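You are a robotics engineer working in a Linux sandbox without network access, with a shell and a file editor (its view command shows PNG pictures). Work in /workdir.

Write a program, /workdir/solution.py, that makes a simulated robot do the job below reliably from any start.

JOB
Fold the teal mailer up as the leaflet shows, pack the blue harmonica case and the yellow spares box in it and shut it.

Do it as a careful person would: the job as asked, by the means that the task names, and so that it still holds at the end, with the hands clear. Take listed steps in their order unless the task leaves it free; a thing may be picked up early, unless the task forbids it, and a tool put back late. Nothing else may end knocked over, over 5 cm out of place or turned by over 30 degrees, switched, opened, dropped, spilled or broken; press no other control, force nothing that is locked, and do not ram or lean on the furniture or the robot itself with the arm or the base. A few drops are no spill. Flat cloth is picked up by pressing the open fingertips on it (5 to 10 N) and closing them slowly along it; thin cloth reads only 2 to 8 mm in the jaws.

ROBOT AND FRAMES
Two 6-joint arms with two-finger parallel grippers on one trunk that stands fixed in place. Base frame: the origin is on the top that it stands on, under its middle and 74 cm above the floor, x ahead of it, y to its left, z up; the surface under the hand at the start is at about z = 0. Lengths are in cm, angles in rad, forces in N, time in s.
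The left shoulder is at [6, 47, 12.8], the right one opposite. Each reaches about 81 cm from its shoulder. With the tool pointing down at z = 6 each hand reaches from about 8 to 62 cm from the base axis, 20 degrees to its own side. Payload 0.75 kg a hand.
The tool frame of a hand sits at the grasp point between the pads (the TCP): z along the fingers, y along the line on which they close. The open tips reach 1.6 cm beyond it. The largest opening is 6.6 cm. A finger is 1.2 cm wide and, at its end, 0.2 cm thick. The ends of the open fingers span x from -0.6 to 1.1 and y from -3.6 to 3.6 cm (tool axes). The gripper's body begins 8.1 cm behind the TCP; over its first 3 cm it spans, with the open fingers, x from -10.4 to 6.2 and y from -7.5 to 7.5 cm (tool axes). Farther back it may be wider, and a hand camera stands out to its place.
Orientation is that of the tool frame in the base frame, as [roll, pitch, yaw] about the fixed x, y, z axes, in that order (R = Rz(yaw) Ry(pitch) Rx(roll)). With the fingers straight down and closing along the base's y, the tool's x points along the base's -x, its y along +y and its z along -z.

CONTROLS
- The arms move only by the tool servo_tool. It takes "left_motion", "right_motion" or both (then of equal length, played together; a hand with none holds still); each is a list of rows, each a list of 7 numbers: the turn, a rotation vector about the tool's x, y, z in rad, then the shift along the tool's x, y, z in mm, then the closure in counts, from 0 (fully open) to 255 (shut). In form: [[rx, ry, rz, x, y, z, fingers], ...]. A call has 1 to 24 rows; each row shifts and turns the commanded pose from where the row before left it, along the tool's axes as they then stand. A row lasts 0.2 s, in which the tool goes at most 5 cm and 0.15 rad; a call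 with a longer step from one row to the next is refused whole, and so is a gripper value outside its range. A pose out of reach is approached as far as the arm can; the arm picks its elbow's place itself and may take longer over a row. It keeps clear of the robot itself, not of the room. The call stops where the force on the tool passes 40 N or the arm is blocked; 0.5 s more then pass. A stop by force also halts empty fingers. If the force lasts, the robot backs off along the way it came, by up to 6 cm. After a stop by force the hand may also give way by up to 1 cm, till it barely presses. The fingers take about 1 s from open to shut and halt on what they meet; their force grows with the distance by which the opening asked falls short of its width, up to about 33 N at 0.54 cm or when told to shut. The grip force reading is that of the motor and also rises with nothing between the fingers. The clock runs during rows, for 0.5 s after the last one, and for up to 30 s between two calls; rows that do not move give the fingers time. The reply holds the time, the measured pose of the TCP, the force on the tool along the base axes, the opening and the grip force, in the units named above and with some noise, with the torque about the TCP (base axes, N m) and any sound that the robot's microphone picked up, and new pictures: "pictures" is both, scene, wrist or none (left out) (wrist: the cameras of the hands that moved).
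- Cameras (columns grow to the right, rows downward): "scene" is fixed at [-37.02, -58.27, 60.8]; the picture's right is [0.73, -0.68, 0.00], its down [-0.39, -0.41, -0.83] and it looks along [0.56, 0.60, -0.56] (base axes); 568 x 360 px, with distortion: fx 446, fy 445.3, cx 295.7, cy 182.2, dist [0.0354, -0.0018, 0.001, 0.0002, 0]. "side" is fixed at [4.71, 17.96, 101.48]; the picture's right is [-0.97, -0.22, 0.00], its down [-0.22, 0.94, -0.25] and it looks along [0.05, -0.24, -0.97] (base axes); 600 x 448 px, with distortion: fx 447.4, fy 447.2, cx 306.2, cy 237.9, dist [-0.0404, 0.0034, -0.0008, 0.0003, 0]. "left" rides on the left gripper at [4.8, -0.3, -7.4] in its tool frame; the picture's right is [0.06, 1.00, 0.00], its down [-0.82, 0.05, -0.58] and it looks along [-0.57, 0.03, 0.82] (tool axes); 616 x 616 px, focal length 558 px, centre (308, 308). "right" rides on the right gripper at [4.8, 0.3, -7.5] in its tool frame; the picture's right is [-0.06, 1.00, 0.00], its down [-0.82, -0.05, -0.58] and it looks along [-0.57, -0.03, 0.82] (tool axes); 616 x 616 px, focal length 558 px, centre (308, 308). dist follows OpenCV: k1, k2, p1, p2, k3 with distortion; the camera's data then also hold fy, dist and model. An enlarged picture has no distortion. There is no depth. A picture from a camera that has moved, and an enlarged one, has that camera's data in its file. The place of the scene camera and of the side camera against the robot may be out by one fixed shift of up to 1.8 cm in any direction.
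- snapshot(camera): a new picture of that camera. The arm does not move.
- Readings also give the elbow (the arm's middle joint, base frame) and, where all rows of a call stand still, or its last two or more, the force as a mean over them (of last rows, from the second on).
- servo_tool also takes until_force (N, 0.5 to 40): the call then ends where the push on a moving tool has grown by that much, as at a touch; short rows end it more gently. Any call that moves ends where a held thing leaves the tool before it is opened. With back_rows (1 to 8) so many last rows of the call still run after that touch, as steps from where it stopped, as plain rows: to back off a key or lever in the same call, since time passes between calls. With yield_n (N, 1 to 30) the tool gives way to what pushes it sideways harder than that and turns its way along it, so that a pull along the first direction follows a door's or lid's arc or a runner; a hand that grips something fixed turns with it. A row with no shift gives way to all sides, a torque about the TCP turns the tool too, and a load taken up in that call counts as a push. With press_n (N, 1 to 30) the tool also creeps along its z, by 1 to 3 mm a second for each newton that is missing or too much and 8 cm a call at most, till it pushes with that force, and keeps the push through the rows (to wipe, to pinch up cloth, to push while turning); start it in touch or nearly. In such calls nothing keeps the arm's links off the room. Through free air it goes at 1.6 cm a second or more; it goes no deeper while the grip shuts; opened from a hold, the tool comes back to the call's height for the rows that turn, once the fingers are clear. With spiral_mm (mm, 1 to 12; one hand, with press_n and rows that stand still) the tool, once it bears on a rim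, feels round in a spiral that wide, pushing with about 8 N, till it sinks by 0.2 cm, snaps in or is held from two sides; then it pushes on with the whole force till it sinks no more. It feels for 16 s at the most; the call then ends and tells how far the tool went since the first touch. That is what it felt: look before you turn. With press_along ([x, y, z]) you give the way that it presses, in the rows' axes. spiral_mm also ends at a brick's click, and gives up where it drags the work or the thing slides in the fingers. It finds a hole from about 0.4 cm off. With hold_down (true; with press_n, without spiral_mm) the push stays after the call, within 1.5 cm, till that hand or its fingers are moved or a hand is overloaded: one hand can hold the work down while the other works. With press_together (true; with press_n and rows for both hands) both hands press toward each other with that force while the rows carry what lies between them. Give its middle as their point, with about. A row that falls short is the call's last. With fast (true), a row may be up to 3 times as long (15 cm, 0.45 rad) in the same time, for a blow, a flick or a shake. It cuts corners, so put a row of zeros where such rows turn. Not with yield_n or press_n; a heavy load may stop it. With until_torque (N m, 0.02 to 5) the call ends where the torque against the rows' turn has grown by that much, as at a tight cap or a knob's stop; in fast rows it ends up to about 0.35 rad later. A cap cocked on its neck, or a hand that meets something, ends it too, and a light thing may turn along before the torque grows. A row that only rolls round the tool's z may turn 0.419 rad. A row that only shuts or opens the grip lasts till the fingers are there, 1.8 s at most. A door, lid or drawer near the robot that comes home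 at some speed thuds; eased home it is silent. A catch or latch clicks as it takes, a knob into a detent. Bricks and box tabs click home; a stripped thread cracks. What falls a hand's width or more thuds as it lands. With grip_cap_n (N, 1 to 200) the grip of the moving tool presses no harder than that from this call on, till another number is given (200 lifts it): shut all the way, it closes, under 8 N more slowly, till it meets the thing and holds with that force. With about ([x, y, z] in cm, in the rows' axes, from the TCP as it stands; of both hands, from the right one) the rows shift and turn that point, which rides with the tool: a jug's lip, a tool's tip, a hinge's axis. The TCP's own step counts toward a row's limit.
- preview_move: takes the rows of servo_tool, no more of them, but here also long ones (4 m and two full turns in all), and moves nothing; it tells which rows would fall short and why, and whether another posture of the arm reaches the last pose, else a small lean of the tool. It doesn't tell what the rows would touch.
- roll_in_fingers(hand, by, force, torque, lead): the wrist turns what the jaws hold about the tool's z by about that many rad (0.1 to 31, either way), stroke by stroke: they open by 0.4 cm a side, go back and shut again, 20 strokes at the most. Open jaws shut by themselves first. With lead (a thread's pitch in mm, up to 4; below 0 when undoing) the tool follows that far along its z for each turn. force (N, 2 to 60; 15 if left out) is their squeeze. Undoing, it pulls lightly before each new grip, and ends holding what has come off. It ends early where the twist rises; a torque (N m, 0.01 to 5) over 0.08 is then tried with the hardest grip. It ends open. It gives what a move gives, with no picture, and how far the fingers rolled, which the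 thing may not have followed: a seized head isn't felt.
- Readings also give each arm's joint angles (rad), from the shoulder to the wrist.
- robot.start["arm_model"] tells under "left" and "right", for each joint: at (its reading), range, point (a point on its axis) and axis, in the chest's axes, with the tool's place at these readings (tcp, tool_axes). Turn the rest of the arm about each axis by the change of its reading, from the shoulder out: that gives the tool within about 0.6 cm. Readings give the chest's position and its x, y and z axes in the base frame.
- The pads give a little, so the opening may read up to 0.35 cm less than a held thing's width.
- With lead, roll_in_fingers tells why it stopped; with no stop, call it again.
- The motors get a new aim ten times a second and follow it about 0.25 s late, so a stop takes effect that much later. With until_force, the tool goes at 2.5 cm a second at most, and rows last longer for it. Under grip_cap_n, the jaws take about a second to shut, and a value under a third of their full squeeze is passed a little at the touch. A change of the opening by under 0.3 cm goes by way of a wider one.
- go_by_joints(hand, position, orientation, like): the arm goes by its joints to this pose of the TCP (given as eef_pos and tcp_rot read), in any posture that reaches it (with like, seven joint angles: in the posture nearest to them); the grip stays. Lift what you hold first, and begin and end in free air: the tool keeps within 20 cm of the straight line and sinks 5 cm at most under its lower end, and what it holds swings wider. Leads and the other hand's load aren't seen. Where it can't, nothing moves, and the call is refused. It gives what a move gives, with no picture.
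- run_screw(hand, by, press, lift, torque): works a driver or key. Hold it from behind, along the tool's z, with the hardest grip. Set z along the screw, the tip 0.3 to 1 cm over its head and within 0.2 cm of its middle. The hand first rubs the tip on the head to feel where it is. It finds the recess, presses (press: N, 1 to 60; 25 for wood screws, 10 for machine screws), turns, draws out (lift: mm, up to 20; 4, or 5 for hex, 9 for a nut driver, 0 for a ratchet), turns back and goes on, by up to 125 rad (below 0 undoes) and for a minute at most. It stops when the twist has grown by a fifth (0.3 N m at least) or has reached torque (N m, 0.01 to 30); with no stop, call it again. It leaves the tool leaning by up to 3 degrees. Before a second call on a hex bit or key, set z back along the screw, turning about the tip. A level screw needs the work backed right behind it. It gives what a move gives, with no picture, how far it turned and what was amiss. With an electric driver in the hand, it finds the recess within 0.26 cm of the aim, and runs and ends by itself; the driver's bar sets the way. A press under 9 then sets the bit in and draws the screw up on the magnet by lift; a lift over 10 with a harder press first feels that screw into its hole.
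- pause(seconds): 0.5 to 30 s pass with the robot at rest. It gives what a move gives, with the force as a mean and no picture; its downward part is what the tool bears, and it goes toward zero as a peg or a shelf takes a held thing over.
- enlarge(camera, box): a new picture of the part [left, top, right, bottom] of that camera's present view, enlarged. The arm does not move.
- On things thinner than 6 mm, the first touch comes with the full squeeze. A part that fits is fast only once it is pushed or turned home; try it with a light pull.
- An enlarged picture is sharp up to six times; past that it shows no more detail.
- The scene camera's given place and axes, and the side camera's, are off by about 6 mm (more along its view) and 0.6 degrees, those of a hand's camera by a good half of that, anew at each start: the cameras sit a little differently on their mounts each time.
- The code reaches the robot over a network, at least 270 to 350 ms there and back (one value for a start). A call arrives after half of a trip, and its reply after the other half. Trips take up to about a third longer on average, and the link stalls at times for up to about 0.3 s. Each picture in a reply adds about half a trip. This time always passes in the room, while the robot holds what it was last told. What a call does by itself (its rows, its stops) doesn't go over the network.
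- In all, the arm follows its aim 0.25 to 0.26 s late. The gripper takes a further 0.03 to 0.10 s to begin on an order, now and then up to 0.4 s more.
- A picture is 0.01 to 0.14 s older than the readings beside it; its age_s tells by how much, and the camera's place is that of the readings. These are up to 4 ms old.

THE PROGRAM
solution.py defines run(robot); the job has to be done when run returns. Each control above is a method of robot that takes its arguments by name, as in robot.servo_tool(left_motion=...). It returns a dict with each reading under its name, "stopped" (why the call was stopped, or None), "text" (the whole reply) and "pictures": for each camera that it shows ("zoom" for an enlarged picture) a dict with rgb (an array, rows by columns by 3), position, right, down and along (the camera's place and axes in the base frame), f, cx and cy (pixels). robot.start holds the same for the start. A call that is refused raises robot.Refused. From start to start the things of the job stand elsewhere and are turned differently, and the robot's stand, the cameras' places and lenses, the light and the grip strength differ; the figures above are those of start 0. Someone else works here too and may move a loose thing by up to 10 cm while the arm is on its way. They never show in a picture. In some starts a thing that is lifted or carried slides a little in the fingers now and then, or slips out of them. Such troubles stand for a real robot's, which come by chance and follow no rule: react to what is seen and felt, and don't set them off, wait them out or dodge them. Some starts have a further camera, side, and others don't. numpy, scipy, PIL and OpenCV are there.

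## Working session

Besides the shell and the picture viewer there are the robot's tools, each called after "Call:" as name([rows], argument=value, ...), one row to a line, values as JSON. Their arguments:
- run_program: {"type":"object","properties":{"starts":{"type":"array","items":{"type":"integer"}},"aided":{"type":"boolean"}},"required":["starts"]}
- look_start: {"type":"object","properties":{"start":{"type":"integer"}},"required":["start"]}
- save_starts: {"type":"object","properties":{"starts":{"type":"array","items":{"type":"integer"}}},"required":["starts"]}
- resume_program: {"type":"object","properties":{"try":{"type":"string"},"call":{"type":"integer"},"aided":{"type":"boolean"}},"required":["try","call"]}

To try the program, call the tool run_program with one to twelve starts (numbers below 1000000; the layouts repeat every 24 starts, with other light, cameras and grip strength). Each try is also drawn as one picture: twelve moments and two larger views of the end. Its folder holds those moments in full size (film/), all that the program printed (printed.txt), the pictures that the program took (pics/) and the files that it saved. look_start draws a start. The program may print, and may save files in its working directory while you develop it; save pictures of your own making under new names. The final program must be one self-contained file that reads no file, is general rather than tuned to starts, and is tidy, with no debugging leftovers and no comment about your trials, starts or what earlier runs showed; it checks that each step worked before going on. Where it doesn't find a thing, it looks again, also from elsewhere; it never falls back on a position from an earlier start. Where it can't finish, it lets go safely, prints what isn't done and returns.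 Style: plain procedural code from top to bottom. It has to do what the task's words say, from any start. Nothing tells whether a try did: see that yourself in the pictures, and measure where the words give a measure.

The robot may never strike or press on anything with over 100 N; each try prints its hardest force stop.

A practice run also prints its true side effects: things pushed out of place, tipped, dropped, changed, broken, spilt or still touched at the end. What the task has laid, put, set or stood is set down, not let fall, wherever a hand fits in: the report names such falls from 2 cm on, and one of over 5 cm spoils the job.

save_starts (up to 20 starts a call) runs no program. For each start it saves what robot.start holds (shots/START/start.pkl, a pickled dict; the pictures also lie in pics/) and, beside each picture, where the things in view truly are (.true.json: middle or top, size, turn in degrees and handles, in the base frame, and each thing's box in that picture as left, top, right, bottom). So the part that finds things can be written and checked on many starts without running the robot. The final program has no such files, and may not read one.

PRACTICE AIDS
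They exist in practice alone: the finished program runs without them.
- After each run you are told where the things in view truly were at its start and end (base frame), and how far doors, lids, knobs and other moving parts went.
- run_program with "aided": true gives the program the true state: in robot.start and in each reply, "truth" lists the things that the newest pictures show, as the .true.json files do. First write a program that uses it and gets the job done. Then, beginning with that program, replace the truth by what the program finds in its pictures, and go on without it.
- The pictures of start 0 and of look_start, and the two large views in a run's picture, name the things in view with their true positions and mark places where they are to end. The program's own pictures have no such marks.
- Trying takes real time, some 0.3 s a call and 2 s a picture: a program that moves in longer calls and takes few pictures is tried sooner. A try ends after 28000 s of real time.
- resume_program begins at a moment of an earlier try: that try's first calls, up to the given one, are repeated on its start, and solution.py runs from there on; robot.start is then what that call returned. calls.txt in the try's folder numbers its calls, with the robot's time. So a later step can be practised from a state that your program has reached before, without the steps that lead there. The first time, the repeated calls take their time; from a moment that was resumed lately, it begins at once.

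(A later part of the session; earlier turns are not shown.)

View /workdir/v/a.png

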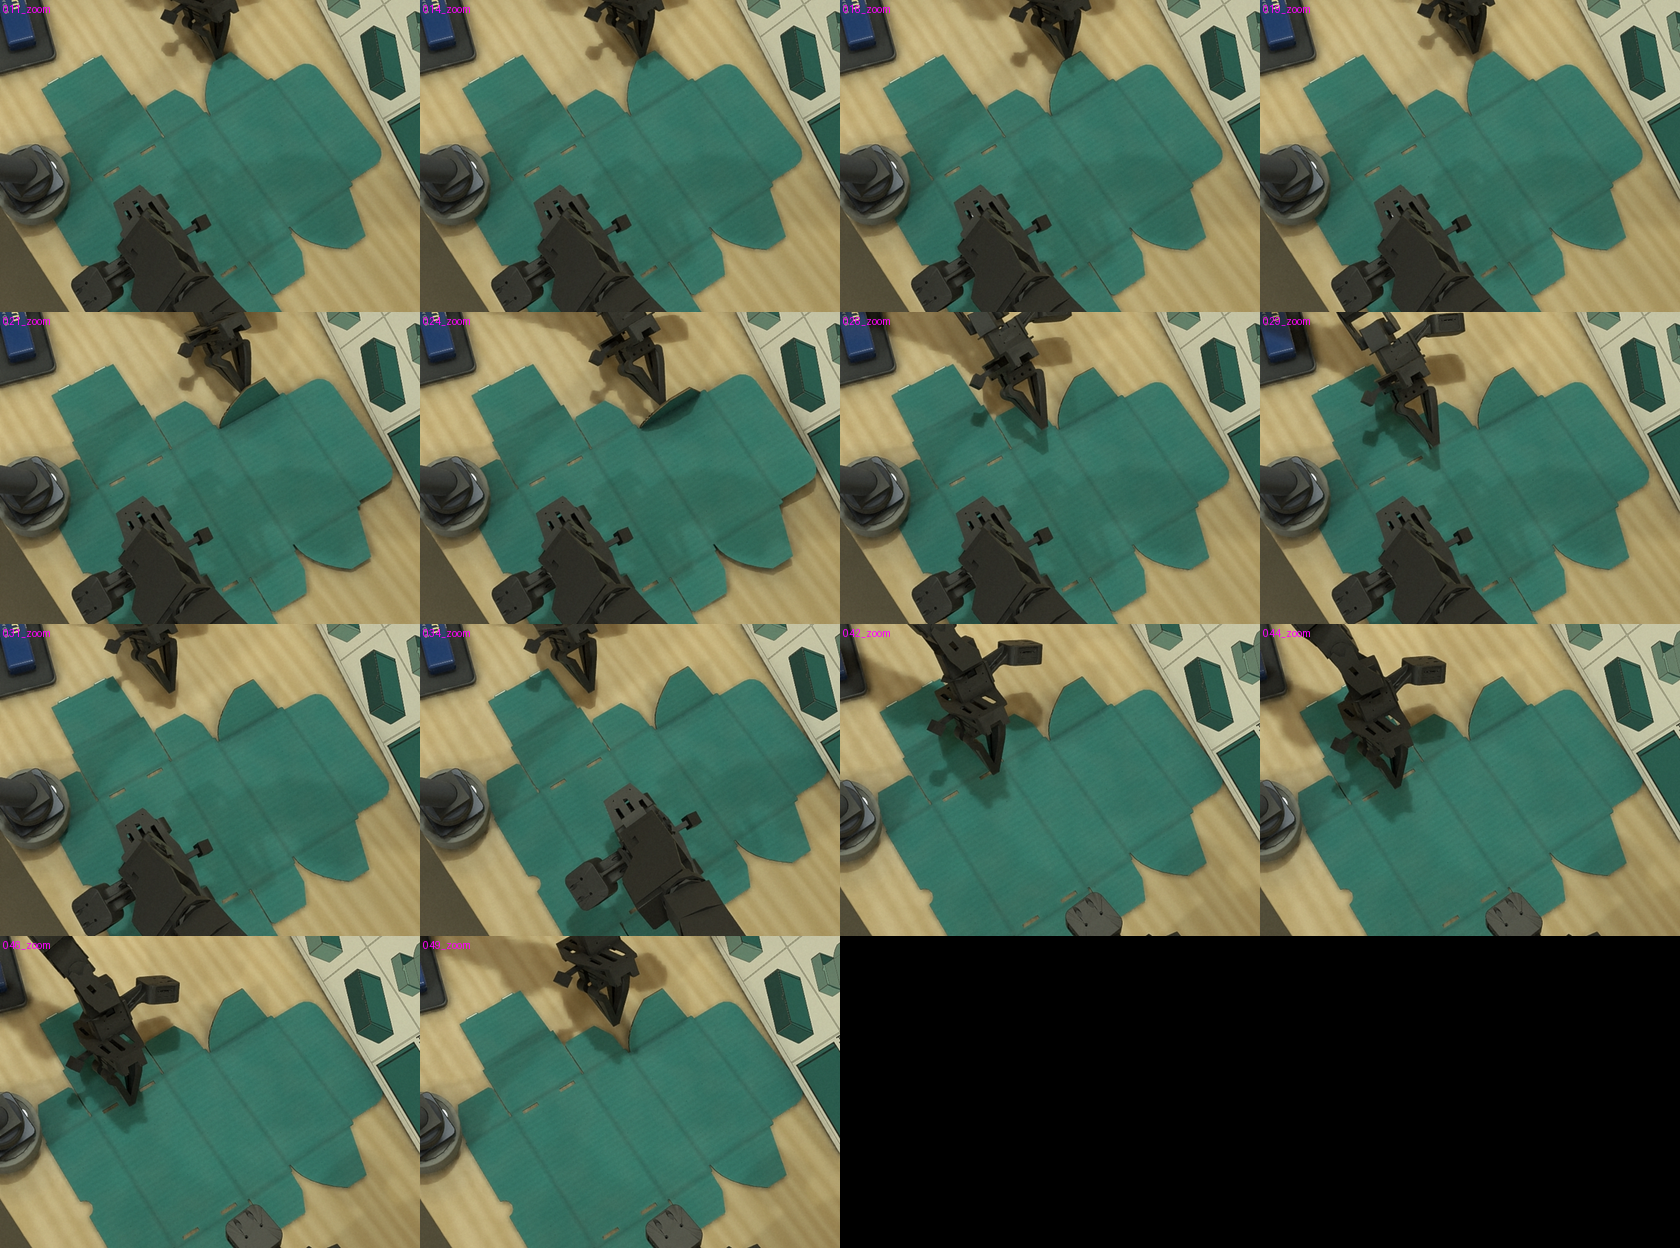

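```bash
cd /workdir; ls; ls dev runs; cat dev/lib1.py; cat dev/kin.py dev/box.py dev/e5.py; cat last.sh mont.py
```

```text
an1.py
an2.py
an3.py
an4.py
an5.py
base.py
dev
last.sh
mont.py
pics
rect.py
runs
shots
solution.py
start0
v
dev:
box.py
e1.py
e2.py
e3.py
e4.py
e5.py
kin.py
lib0.py
lib1.py

runs:
003_start22
004_start2
005_start9
006_start9
007_start9
008_start5
008_start9
009_start9
010_start9
import numpy as np, pickle, time, cv2
from scipy.spatial.transform import Rotation as Rot
TIP=1.6
HANDS=('left','right')
S={'dq':{h:np.zeros(6) for h in HANDS},'cmd':{},'aim':{},'bias':{h:np.zeros(6) for h in HANDS},'lag':{h:np.zeros(6) for h in HANDS}}
DEAD=np.array([2.5,17,7,3.5,4,3.5])/1000
KP=np.array([145,200,330,100,133,30.])
for k in ('sag','run'): S[k]={h:np.zeros(6) for h in HANDS}
LOG=[]
np.set_printoptions(precision=2,suppress=True,linewidth=200)
def unit(v):
    v=np.asarray(v,float); return v/np.linalg.norm(v)
def rotv(v): return Rot.from_rotvec(np.asarray(v,float)).as_matrix()
def rz(d): return rotv([0,0,np.radians(d)])
def ry(d): return rotv([0,np.radians(d),0])
def rx(d): return rotv([np.radians(d),0,0])
def frame(z,x):
    z=unit(z); x=np.asarray(x,float); x=unit(x-z*(x@z)); return np.column_stack([x,np.cross(z,x),z])
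DOWN=np.diag([-1.,1,-1])
def tool(head,tilt=0,side=0):
    """head: where the camera looks; tilt: tips go that way; side: tips go to the left of it."""
    return rz(head)@rx(side)@ry(-tilt)@DOWN
def rawpose(h,r=None):
    r=r or S['r']; R=Rot.from_euler('xyz',r[h+'_tcp_rot']).as_matrix()
    return np.array(r[h+'_eef_pos'])+TIP*R[:,2],R
def true_of(h,p,R): return fk(h,ik(h,p,R)+S['dq'][h])
def read(h,r=None): return true_of(h,*rawpose(h,r))
def begin(robot,resume=None):
    S['robot']=robot; S['r']=robot.start; S['n']=0
    for h in HANDS: S['cmd'][h]=rawpose(h); S['aim'][h]=(*read(h),0,np.zeros(3))
    S['truth']={t['name']:t for t in robot.start.get('truth',[])}
    S['cams']=robot.start['pictures']
    if resume:
        L=pickle.load(open(f'/workdir/runs/{resume[0]}/log.pkl','rb'))
        e=[e for e in L if e['n']<=resume[1]][-1]
        S.update(e['S']); S['n']=resume[1]
def note(r,tag):
    S['n']+=1
    if 'left_eef_pos' in r: S['r']=r
    if r.get('pictures'):
        for t in r.get('truth',[]): S['truth'][t['name']]=t
    LOG.append(dict(n=S['n'],tag=tag,r=r,S=state()))
def state(): return {k:dict(S[k]) for k in ('cmd','aim','dq','bias','lag','sag','run','truth','cams','r')}
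def save(): pickle.dump(LOG,open('log.pkl','wb'))
def show(tag,hands=HANDS):
    r=S['r']; s=f"{S['n']} t={r['clock']} {tag}"
    for h in hands:
        p,R=read(h); e=p-S['aim'][h][0]
        if 'c' in S: p=S['B'].T@(p-S['c']); e=S['B'].T@e
        s+=f" | {h[0]} {p.round(2)} e={e.round(2)} F={np.round(r[h+'_ft_force']).astype(int)} w={r[h+'_width']}"
    extra=[l for l in r['text'].split('\n') if not l.startswith(('left_','right_','chest','clock','left joints','right joints'))]
    print(s,r['stopped'] or '',*extra)
def play(steps,tag='',**kw):
    N=max(len(s) for s in steps.values())
    steps={h:s+[s[-1]]*(N-len(s)) for h,s in steps.items()}
    for a in range(0,N,24):
        args={}
        for h in steps:
            rows=[]
            for aim in steps[h][a:a+24]:
                q=ik(h,aim[0],aim[1])
                if q is None or (q-S['dq'][h]<LO).any() or (q-S['dq'][h]>HI).any(): raise Exception(f'unreachable {tag} {h} {aim[0]} {q}')
                dq=q-ik(h,*S['aim'][h][:2]); lag=np.clip(S['lag'][h]+dq/0.002,-1,1)
                S['run'][h]=np.where(np.abs(lag)<1,0,S['run'][h]*(lag==S['lag'][h])+np.abs(dq))
                S['bias'][h]=S['bias'][h]*np.exp(-np.abs(dq).max()/0.3)*np.clip(1-np.abs(lag-S['lag'][h]),0,1); S['lag'][h]=lag
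                p,R,pts,ax,_=fk(h,q,True); push=np.array([ax[j]@np.cross(p-pts[j],aim[3]) for j in range(6)])/100/KP
                p,R=fk(h,q-S['dq'][h]+DEAD*lag+S['bias'][h]+S['sag'][h]+push); p0,R0=S['cmd'][h]
                rows.append([float(x) for x in (*Rot.from_matrix(R0.T@R).as_rotvec(),*(10*R0.T@(p-TIP*R[:,2]-p0+TIP*R0[:,2])),aim[2])]); S['cmd'][h]=(p,R); S['aim'][h]=aim
            args[h+'_motion']=rows
        k2={k:v for k,v in kw.items() if k!='pictures' or a+24>=N}
        r=S['robot'].servo_tool(**args,**k2); note(r,tag)
        if r['stopped']:
            for h in steps: S['cmd'][h]=rawpose(h); S['aim'][h]=(*read(h),S['aim'][h][2],np.zeros(3)); S['lag'][h]=np.zeros(6)
            LOG[-1]['S']=state(); break
        for h in steps:
            if not np.any(S['aim'][h][3]):
                e=ik(h,*S['aim'][h][:2])-ik(h,*read(h))
                S['sag'][h]=np.clip(S['sag'][h]+np.where(S['run'][h]>0.015,e*[.3,.6,.4,.2,.3,.2],0),-0.02,0.02)
        LOG[-1]['S']=state()
        if a+24<N and len(r['text'].split('\n'))>21: show(tag,list(steps))
    show(tag,list(steps)); return r
def move(left=None,right=None,speed=15,turn=0.115,tag='',joint=False,**kw):
    ways={h:w if isinstance(w,list) else [w] for h,w in (('left',left),('right',right)) if w is not None}
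    K=max(len(w) for w in ways.values()); steps={h:[] for h in ways}; cur={h:S['aim'][h] for h in ways}
    for k in range(K):
        goal={}; n=1; fn={}
        for h,w in ways.items():
            g=w[min(k,len(w)-1)]; g=tuple(g)+(None,)*(4-len(g)); g=(*g[:3],np.zeros(3) if g[3] is None else np.array(g[3],float))
            goal[h]=tuple(c if x is None else x for c,x in zip(cur[h],g)); goal[h]=(np.array(goal[h][0],float),*goal[h][1:])
            p,R=cur[h][:2]; p1,R1=goal[h][:2]
            if joint:
                q0,q1=ik(h,p,R),ik(h,p1,R1)
                if q1 is None: raise Exception(f'unreachable {tag} {h} {p1}')
                fn[h]=lambda t,h=h,q0=q0,q1=q1,p=p,p1=p1:(p+(p1-p)*t,fk(h,q0+(q1-q0)*t)[1])
            else:
                rv=Rot.from_matrix(R.T@R1).as_rotvec(); fn[h]=lambda t,p=p,p1=p1,R=R,rv=rv:(p+(p1-p)*t,R@rotv(rv*t))
            Rs=[fn[h](t/10)[1] for t in range(11)]
            n=max(n,np.linalg.norm(p1-p)/(speed*0.2),10*max(Rot.from_matrix(a.T@b).magnitude() for a,b in zip(Rs,Rs[1:]))/turn)
        n=int(np.ceil(n-1e-6))
        for h in ways: steps[h]+=[(*fn[h](i/n),goal[h][2],cur[h][3]+(goal[h][3]-cur[h][3])*i/n) for i in range(1,n+1)]
        cur=goal
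    return play(steps,tag,**kw)
def proj(c,P):
    d=np.asarray(P)-c['position']; z=d@c['along']
    return np.stack([c['cx']+c['f']*(d@c['right'])/z, c['cy']+c.get('fy',c['f'])*(d@c['down'])/z],-1)
def angles(r):
    s=''
    for t in sorted(r.get('truth',[]),key=lambda t:t['name']):
        if t['name']=='teal mailer': s+=f" box{t['centre']} yaw{t['yaw']+90} tilt{t['tilt']}"
        elif 'now' in t: s+=' '+''.join(w[0] for w in t['name'].split()[2:]).upper()+f"={t['now']:.0f}"
    return s
def zoom(cam,P,rad,tag=''):
    c=S['cams'][cam]; q=proj(c,P); k=rad*c['f']/np.linalg.norm(P-c['position'])
    H,W=c['rgb'].shape[:2]
    b=[int(np.clip(q[0]-k*1.3,0,W-20)),int(np.clip(q[1]-k*0.9,0,H-20)),int(np.clip(q[0]+k*1.3,20,W)),int(np.clip(q[1]+k*0.9,20,H))]
    r=S['robot'].enlarge(camera=cam,box=b); note(r,tag); print('  ',S['n'],cam,tag,angles(r)); return r
def snap(cam,tag=''):
    r=S['robot'].snapshot(camera=cam); note(r,tag); print('  ',S['n'],cam,tag,angles(r)); return r
def boxframe():
    t=S['truth']['teal mailer']; S['c'],S['yaw']=np.array([*t['centre'][:2],0.]),t['yaw']+90; S['B']=rz(S['yaw']); return S['c'],S['B']
def at(u,v,z,head=None,tilt=0,side=0,g=None):
    return (S['c']+S['B']@[u,v,z],None if head is None else S['B']@tool(head,tilt,side),g)
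def run(robot):
    try: main(robot)
    finally: save(); print('\n'*3000)
DQ9={'left':np.radians([0.53,0.64,-0.75,-1.99,0.57,1.57]),'right':np.radians([-0.47,0.48,-0.31,-0.33,1.38,-2.16])}
def fat(u,v,z,head,tilt=0,side=0,g=0,f=0,F=(0,0,0)):
    R=S['B']@tool(head,tilt,side); w=6.6*(1-g/255)
    return (S['c']+S['B']@[u,v,z]-R@[0.3,f*(w/2+0.1),0],R,g,S['B']@F)

def settle(*hands,tol=0.12,tries=3):
    for i in range(tries):
        todo=[h for h in hands if np.linalg.norm(read(h)[0]-S['aim'][h][0])>tol]
        if not todo: return
        for h in todo:
            e=ik(h,*S['aim'][h][:2])-ik(h,*read(h)); lag=S['lag'][h]
            new=np.where(np.abs(e)>0.002,np.sign(e),lag)
            S['bias'][h]=np.where(np.abs(new-lag)<0.5,S['bias'][h]+0.9*e,0); S['lag'][h]=new
        play({h:[S['aim'][h]]*2 for h in todo},'settle')

def sind(a): return np.sin(np.radians(a))
def cosd(a): return np.cos(np.radians(a))
SIDE={'left':1,'right':-1}
LO=np.array([-3.054,-1.815,0.035,-3.054,-1.832,-3.054]); HI=np.array([3.054,1.221,3.106,3.054,2.199,3.054])
UP=np.hypot(30,6); A0=np.arctan2(6,30); FORE=30.; HAND=20.0
def Rx(a): c,s=np.cos(a),np.sin(a); return np.array([[1,0,0],[0,c,-s],[0,s,c]])
def Ry(a): c,s=np.cos(a),np.sin(a); return np.array([[c,0,s],[0,1,0],[-s,0,c]])
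def Rz(a): c,s=np.cos(a),np.sin(a); return np.array([[c,-s,0],[s,c,0],[0,0,1]])
TOOL=np.array([[0,0,1.],[0,1,0],[-1,0,0]])
def fk(h,q,full=False):
    m=-SIDE[h]; sh=np.array([6,47*SIDE[h],12.8])
    R1=Rz(m*q[0]); R2=R1@Ry(q[1]); el=sh+R2@[6,0,30]
    R3=R2@Ry(q[2]-np.pi/2); wr=el+R3[:,0]*FORE
    R4=R3@Rx(m*q[3]); R5=R4@Ry(q[4]); R=R5@Rx(m*q[5])@TOOL
    p=wr+R[:,2]*(HAND+TIP)
    if full: return p,R,[sh,sh,el,wr,wr,wr],[m*R1[:,2],R1[:,1],R1[:,1],m*R3[:,0],R4[:,1],m*R5[:,0]],[R1,R2,R3,R4,R5]
    return p,R
def ik(h,p,R,flip=False):
    m=-SIDE[h]; w=p-R[:,2]*(HAND+TIP)-[6,47*SIDE[h],12.8]
    d=np.linalg.norm(w); yaw=np.arctan2(w[1],w[0])
    if d>UP+FORE-0.01: return None
    a=np.arctan2(np.hypot(w[0],w[1]),w[2])-np.arccos((UP**2+d*d-FORE**2)/(2*UP*d))
    bend=np.pi-np.arccos((UP**2+FORE**2-d*d)/(2*UP*FORE))
    q1=a-A0; q2=bend+A0
    M=(Rz(yaw)@Ry(q1+q2-np.pi/2)).T@R@TOOL.T
    s=-1 if flip else 1
    return np.array([m*yaw,q1,q2,m*np.arctan2(s*M[1,0],-s*M[2,0]),s*np.arccos(np.clip(M[0,0],-1,1)),m*np.arctan2(s*M[0,1],s*M[0,2])])
def joints(r,h): return np.delete(r[h+'_joint angles'],2)
T=0.3
def mirror(half): return half+[(u,-v) for u,v in half[::-1]]
def rect(u0,u1,v0,v1): return [(u0,v0),(u1,v0),(u1,v1),(u0,v1)]
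def make_panels():
    P={'floor':(None,None,None,rect(-5.65,5.65,-10.32,10.32))}
    P['FW']=('floor',(-5.65,0),(0,1),mirror([(-5.65,10),(-12.95,10),(-12.95,1.1),(-12.2,0.8),(-11.85,0.01)]))
    P['BW']=('floor',(5.65,0),(0,-1),rect(5.65,12.95,-10,10))
    P['L']=('BW',(12.95,0),(0,-1),rect(12.95,23.92,-9.2,9.2))
    P['TF']=('L',(23.92,0),(0,-1),mirror([(23.92,8.72),(28.2,8.72),(29.1,8.55),(29.85,8.05),(30.35,7.3),(30.52,6.4)]))
    for n,s in (('L',1),('R',-1)):
        ear=[(5.95,10),(5.95,14.8),(6.35,15.2),(11.1,15.2),(12.5,12.8),(12.7,10)]
        wing=[(13.2,9.2),(13.3,10.1),(13.65,11.1),(14.25,12.2),(15.1,13.3),(16.3,14.45),(17.8,15.55),(20.95,15.55),(23.2,9.2)]
        for name,par,v,poly in (('BE','BW',10,ear),('FE','FW',10,[(-a,b) for a,b in ear]),('LW','L',9.2,wing),('OW','floor',10.32,rect(-5.75,5.75,10.32,17.62)),
                ('WT',n+'OW',17.62,rect(-5.35,5.35,17.62,18.3)),('IW',n+'WT',18.3,[(-5.33,18.3),(5.33,18.3),(5.05,25.4),(-5.05,25.4)])):
            P[n+name]=(par,(0,s*v),(s,0),[(a,s*b) for a,b in poly])
    return P
PANELS=make_panels()
def panel_frames(ang,c=np.zeros(3),B=np.eye(3)):
    F={}
    for n,(par,piv,ax,poly) in PANELS.items():
        if par is None: F[n]=(B,c+B@[0,0,T/2]); continue
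        R0,t0=F[par]; piv=np.array([*piv,0.]); H=rotv(np.radians(ang.get(n,0))*np.array([*ax,0.]))
        F[n]=(R0@H,t0+R0@(piv-H@piv))
    return F
def flat_outline(step=0.5):
    pts=[]
    polys={n:np.array(p[3],np.float32) for n,p in PANELS.items()}
    inside=lambda q:any(cv2.pointPolygonTest(p,(float(q[0]),float(q[1])),False)>=0 for p in polys.values())
    for n,p in polys.items():
        for a,b in zip(p,np.roll(p,-1,0)):
            L=np.linalg.norm(b-a)
            if L<0.8: continue
            t=(b-a)/L; nn=np.array([t[1],-t[0]])
            if cv2.pointPolygonTest(p,tuple(map(float,(a+b)/2+0.05*nn)),False)>0: nn=-nn
            k=max(1,int(L/step))
            for i in range(k):
                q=a+(b-a)*(i+.5)/k
                if n[1:]=='IW' and abs(q[1])>25.3 and 1.5<abs(q[0])<4.4: continue
                if not any(inside(q+d*nn) for d in (0.15,0.5,0.9)): pts.append([*q,*nn,0])
    for su in (1,-1):
        for sv in (1,-1):
            for u in (2.2,2.7,3.2,3.7): pts+=[[su*u,sv*9.43,0,sv,1],[su*u,sv*9.89,0,-sv,1]]
            pts+=[[su*1.78,sv*9.66,su,0,1],[su*4.13,sv*9.66,-su,0,1]]
    return np.array(pts)
def main(robot):
    S['dq']=DQ9
    begin(robot); c,B=boxframe()
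    L=lambda u,v,z,s=-45,F=(0,0,0):fat(u,v,z,0,0,s,255,0,F)
    H=lambda u,v,z,F=0:fat(u,v,z,180,-15,0,0,0,(0,0,-F))
    look=lambda t='':zoom('side',S['c']+B@[9,4,3],22,t)
    move(left=L(19.4,18,8),right=H(-1,-3,8),joint=True)
    move(left=L(19.4,16.3,1),right=H(-1,-3,1.3)); settle(*HANDS,tol=0.2)
    move(left=L(19.4,16.3,0.1,F=(0,0,-2)),right=H(-1,-3,0.4,15),speed=3)
    move(left=L(19.4,15.6,0.1,F=(0,-7,-1)),speed=2)
    arc=lambda a,r=6.4,F=7:L(19.4,9.2+r*cosd(a),0.12+r*sind(a),F=(0,-F*cosd(a),-F*sind(a)))
    for a in (15,30,45):
        move(left=[arc(b) for b in range(a-12,a+1,3)],speed=3); look(f'pole{a}')
    move(left=[arc(45,7.3,0),L(19.4,16.5,1)],speed=5); look('off')
    move(left=[L(19.4,13.5,1,-55),L(19.4,12,1.5,-57),L(19.4,11,3,-62),L(19,9,5,-67)],speed=4); look('under')
    move(left=[L(17,8,7,-72)],speed=4); look('under')
    move(left=[L(11,8,6.5,-72)],speed=4); look('50')
    move(left=[L(6.4,8,6.7,-70)],speed=4); look('90')
    move(left=[L(11,8,3,-60),L(12,17,4,-55)],speed=5); look('off')
    move(right=H(8,-5,0.4,8),speed=5); look('drag'); boxframe()
    move(right=[(S['aim']['right'][0]+[0,0,4],)])
    move(right=fat(0,-21,3,90,10,0,0),joint=True)
    move(right=fat(0,-21,0.4,90,10,0,0,0,(0,0,-12)),speed=4)
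    move(left=[L(12,17,3,-58),L(11,9,2.5,-58)],speed=6)
    w=lambda a,s:L(5.65+6.6*cosd(a)+0.7*sind(a),8,0.15+6.6*sind(a)-0.3*cosd(a),s)
    move(left=[w(45,-62),w(60,-66),w(75,-66),w(90,-60),w(105,-55),w(120,-50)],speed=4); look('120')
    move(left=[w(135,-45),w(150,-45)],speed=4); look('150')
    move(left=[w(165,-45)],speed=4); look('165')
    move(left=[w(a,-45) for a in (150,135,120,105,90)]+[L(12,12,7)],speed=5); look('off')
#!/bin/bash
# usage: last.sh cols width  -> prints the last run's log and makes v/a.png of its pictures
d=$(ls -d /workdir/runs/* | tail -1); echo $d
grep -v '^$' $d/printed.txt | sed -E 's/ [A-Z]+=-?0\b//g' | cut -c1-${3:-210}
cd $d/pics; F=$(ls *.png | grep -v '^000' ); [ -n "$F" ] && python3 /workdir/mont.py /workdir/v/a.png ${1:-4} ${2:-400} $F
import sys
from PIL import Image, ImageDraw
def mont(files,out,cols=3,w=600):
    ims=[Image.open(f).convert('RGB') if isinstance(f,str) else Image.fromarray(f) for f in files]
    ims=[im.resize((w,int(im.size[1]*w/im.size[0])),Image.LANCZOS) for im in ims]
    h=max(im.size[1] for im in ims); rows=(len(ims)+cols-1)//cols
    M=Image.new('RGB',(w*cols,h*rows))
    for i,im in enumerate(ims):
        if isinstance(files[i],str): ImageDraw.Draw(im).text((3,3),files[i].split('/')[-1][:-4],fill=(255,0,255))
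        M.paste(im,((i%cols)*w,(i//cols)*h))
    M.save(out)
if __name__=='__main__':
    mont(sys.argv[4:],sys.argv[1],int(sys.argv[2]),int(sys.argv[3]))
```

View /workdir/start0/pics/000_scene.png

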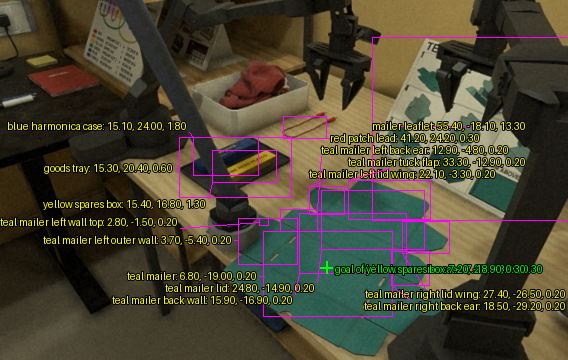

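View /workdir/start0/pics/000_side.png

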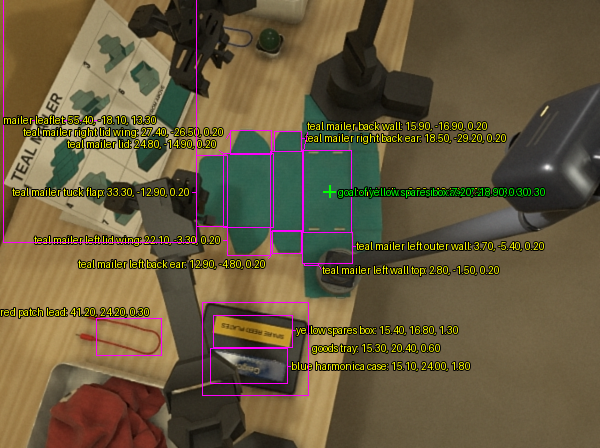

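```bash
cd /workdir; cat base.py; python3 - <<'E'
import json,glob
for s in range(24):
    T={}
    for f in glob.glob(f'shots/{s}/pics/*.true.json')+glob.glob(f'shots/{s}/*.true.json'):
        d=json.load(open(f))
        for t in (d if isinstance(d,list) else d.get('things',d.get('truth'))): T[t['name']]=t
    if s==9:
        for n,t in T.items():
            if not n.startswith('teal mailer '): print(t)
    g=lambda n:(T[n].get('centre',T[n].get('top'))[:2],T[n]['yaw']) if n in T else None
    print(s,'box',g('teal mailer'),'leaf',g('mailer leaflet'),'tray',g('goods tray'))
E
```

```text
for f in ('lib1','kin','box'): exec(open(f'/workdir/dev/{f}.py').read())
from mont import mont
0 box ([6.8, -19.0], -77.0) leaf ([55.4, -18.1], -94.0) tray ([15.3, 20.4], -88.0)
1 box ([5.3, -17.5], -75.0) leaf ([50.9, -14.8], -98.0) tray None
2 box ([5.2, -18.7], -89.0) leaf ([55.6, -17.2], -79.0) tray ([18.1, 20.1], -91.0)
3 box ([8.8, -18.4], -90.0) leaf ([49.3, -20.3], -96.0) tray None
4 box ([11.0, -18.4], -93.0) leaf ([56.5, -9.5], -71.0) tray None
5 box ([13.3, -13.6], -101.0) leaf None tray ([14.0, 21.0], -90.0)
6 box ([12.6, -20.5], -127.0) leaf ([55.6, -11.4], -94.0) tray None
7 box ([6.5, -17.9], -71.0) leaf ([56.7, -3.8], -96.0) tray None
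8 box ([10.0, -18.7], -60.0) leaf ([55.4, -21.7], -102.0) tray None
{'name': 'teal mailer', 'centre': [12.3, -14.1, 0.2], 'size': [20.6, 11.3, 0.3], 'yaw': -93.0, 'tilt': 0, 'foot_top_z': [0.0, 0.3]}
{'name': 'blue harmonica case', 'centre': [12.8, 26.3, 1.8], 'size': [17.0, 4.0, 2.8], 'yaw': -109.0, 'tilt': 0, 'foot_top_z': [0.4, 3.2]}
{'name': 'yellow spares box', 'centre': [6.0, 28.7, 1.3], 'size': [16.8, 3.8, 1.8], 'yaw': -109.0, 'tilt': 0, 'foot_top_z': [0.4, 2.2]}
{'name': 'mailer leaflet', 'centre': [55.9, -16.1, 13.3], 'size': [42.0, 19.3, 26.5], 'yaw': -106.0, 'tilt': 0, 'foot_top_z': [0.0, 26.5], 'box': [0, 334, 83, 552]}
{'name': 'red patch lead', 'centre': [41.2, 24.2, 0.3], 'corners': [[35.6, 26.1, 0.2], [35.4, 22.6, 0.2], [48.6, 21.8, 0.6], [48.6, 26.4, 0.6]], 'top_z': 0.6, 'box': [267, 111, 349, 285]}
9 box ([12.3, -14.1], -93.0) leaf ([55.9, -16.1], -106.0) tray None
10 box ([6.3, -16.3], -92.0) leaf ([50.3, -12.8], -80.0) tray None
11 box ([12.6, -20.1], -87.0) leaf ([55.6, -8.8], -90.0) tray None
12 box ([10.3, -16.6], -100.0) leaf None tray ([13.0, 20.5], -89.0)
13 box ([7.2, -17.5], -111.0) leaf ([54.2, -3.6], -73.0) tray None
14 box ([7.6, -18.4], -112.0) leaf ([55.0, -13.6], -87.0) tray ([14.9, 21.0], -89.0)
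15 box ([9.0, -19.5], -88.0) leaf ([56.0, -12.9], -81.0) tray None
16 box ([9.4, -19.7], -115.0) leaf ([55.7, -11.3], -99.0) tray None
17 box ([10.1, -19.8], -74.0) leaf ([54.6, -7.2], -78.0) tray None
18 box ([11.7, -17.0], -68.0) leaf ([55.6, -9.7], -94.0) tray ([17.1, 19.0], 82.0)
19 box ([11.0, -16.4], -84.0) leaf ([55.2, -18.7], -89.0) tray None
20 box ([5.5, -19.9], -76.0) leaf ([50.4, -14.3], -96.0) tray None
21 box ([11.9, -18.1], -79.0) leaf ([56.0, -9.8], -77.0) tray ([8.8, 25.9], 87.0)
22 box ([2.3, -19.6], -67.0) leaf None tray None
23 box ([12.8, -19.2], -128.0) leaf ([55.9, -22.1], -93.0) tray None
```

```bash
cd /workdir; ls shots/9 shots/9/pics; python3 mont.py v/a.png 2 800 shots/9/pics/*scene.png shots/9/pics/*side.png shots/14/pics/*scene.png shots/14/pics/*side.png
```

```text
shots/9:
pics
start.pkl

shots/9/pics:
000_left.json
000_left.png
000_left.true.json
000_right.json
000_right.png
000_right.true.json
000_scene.json
000_scene.png
000_scene.true.json
000_side.json
000_side.png
000_side.true.json
```

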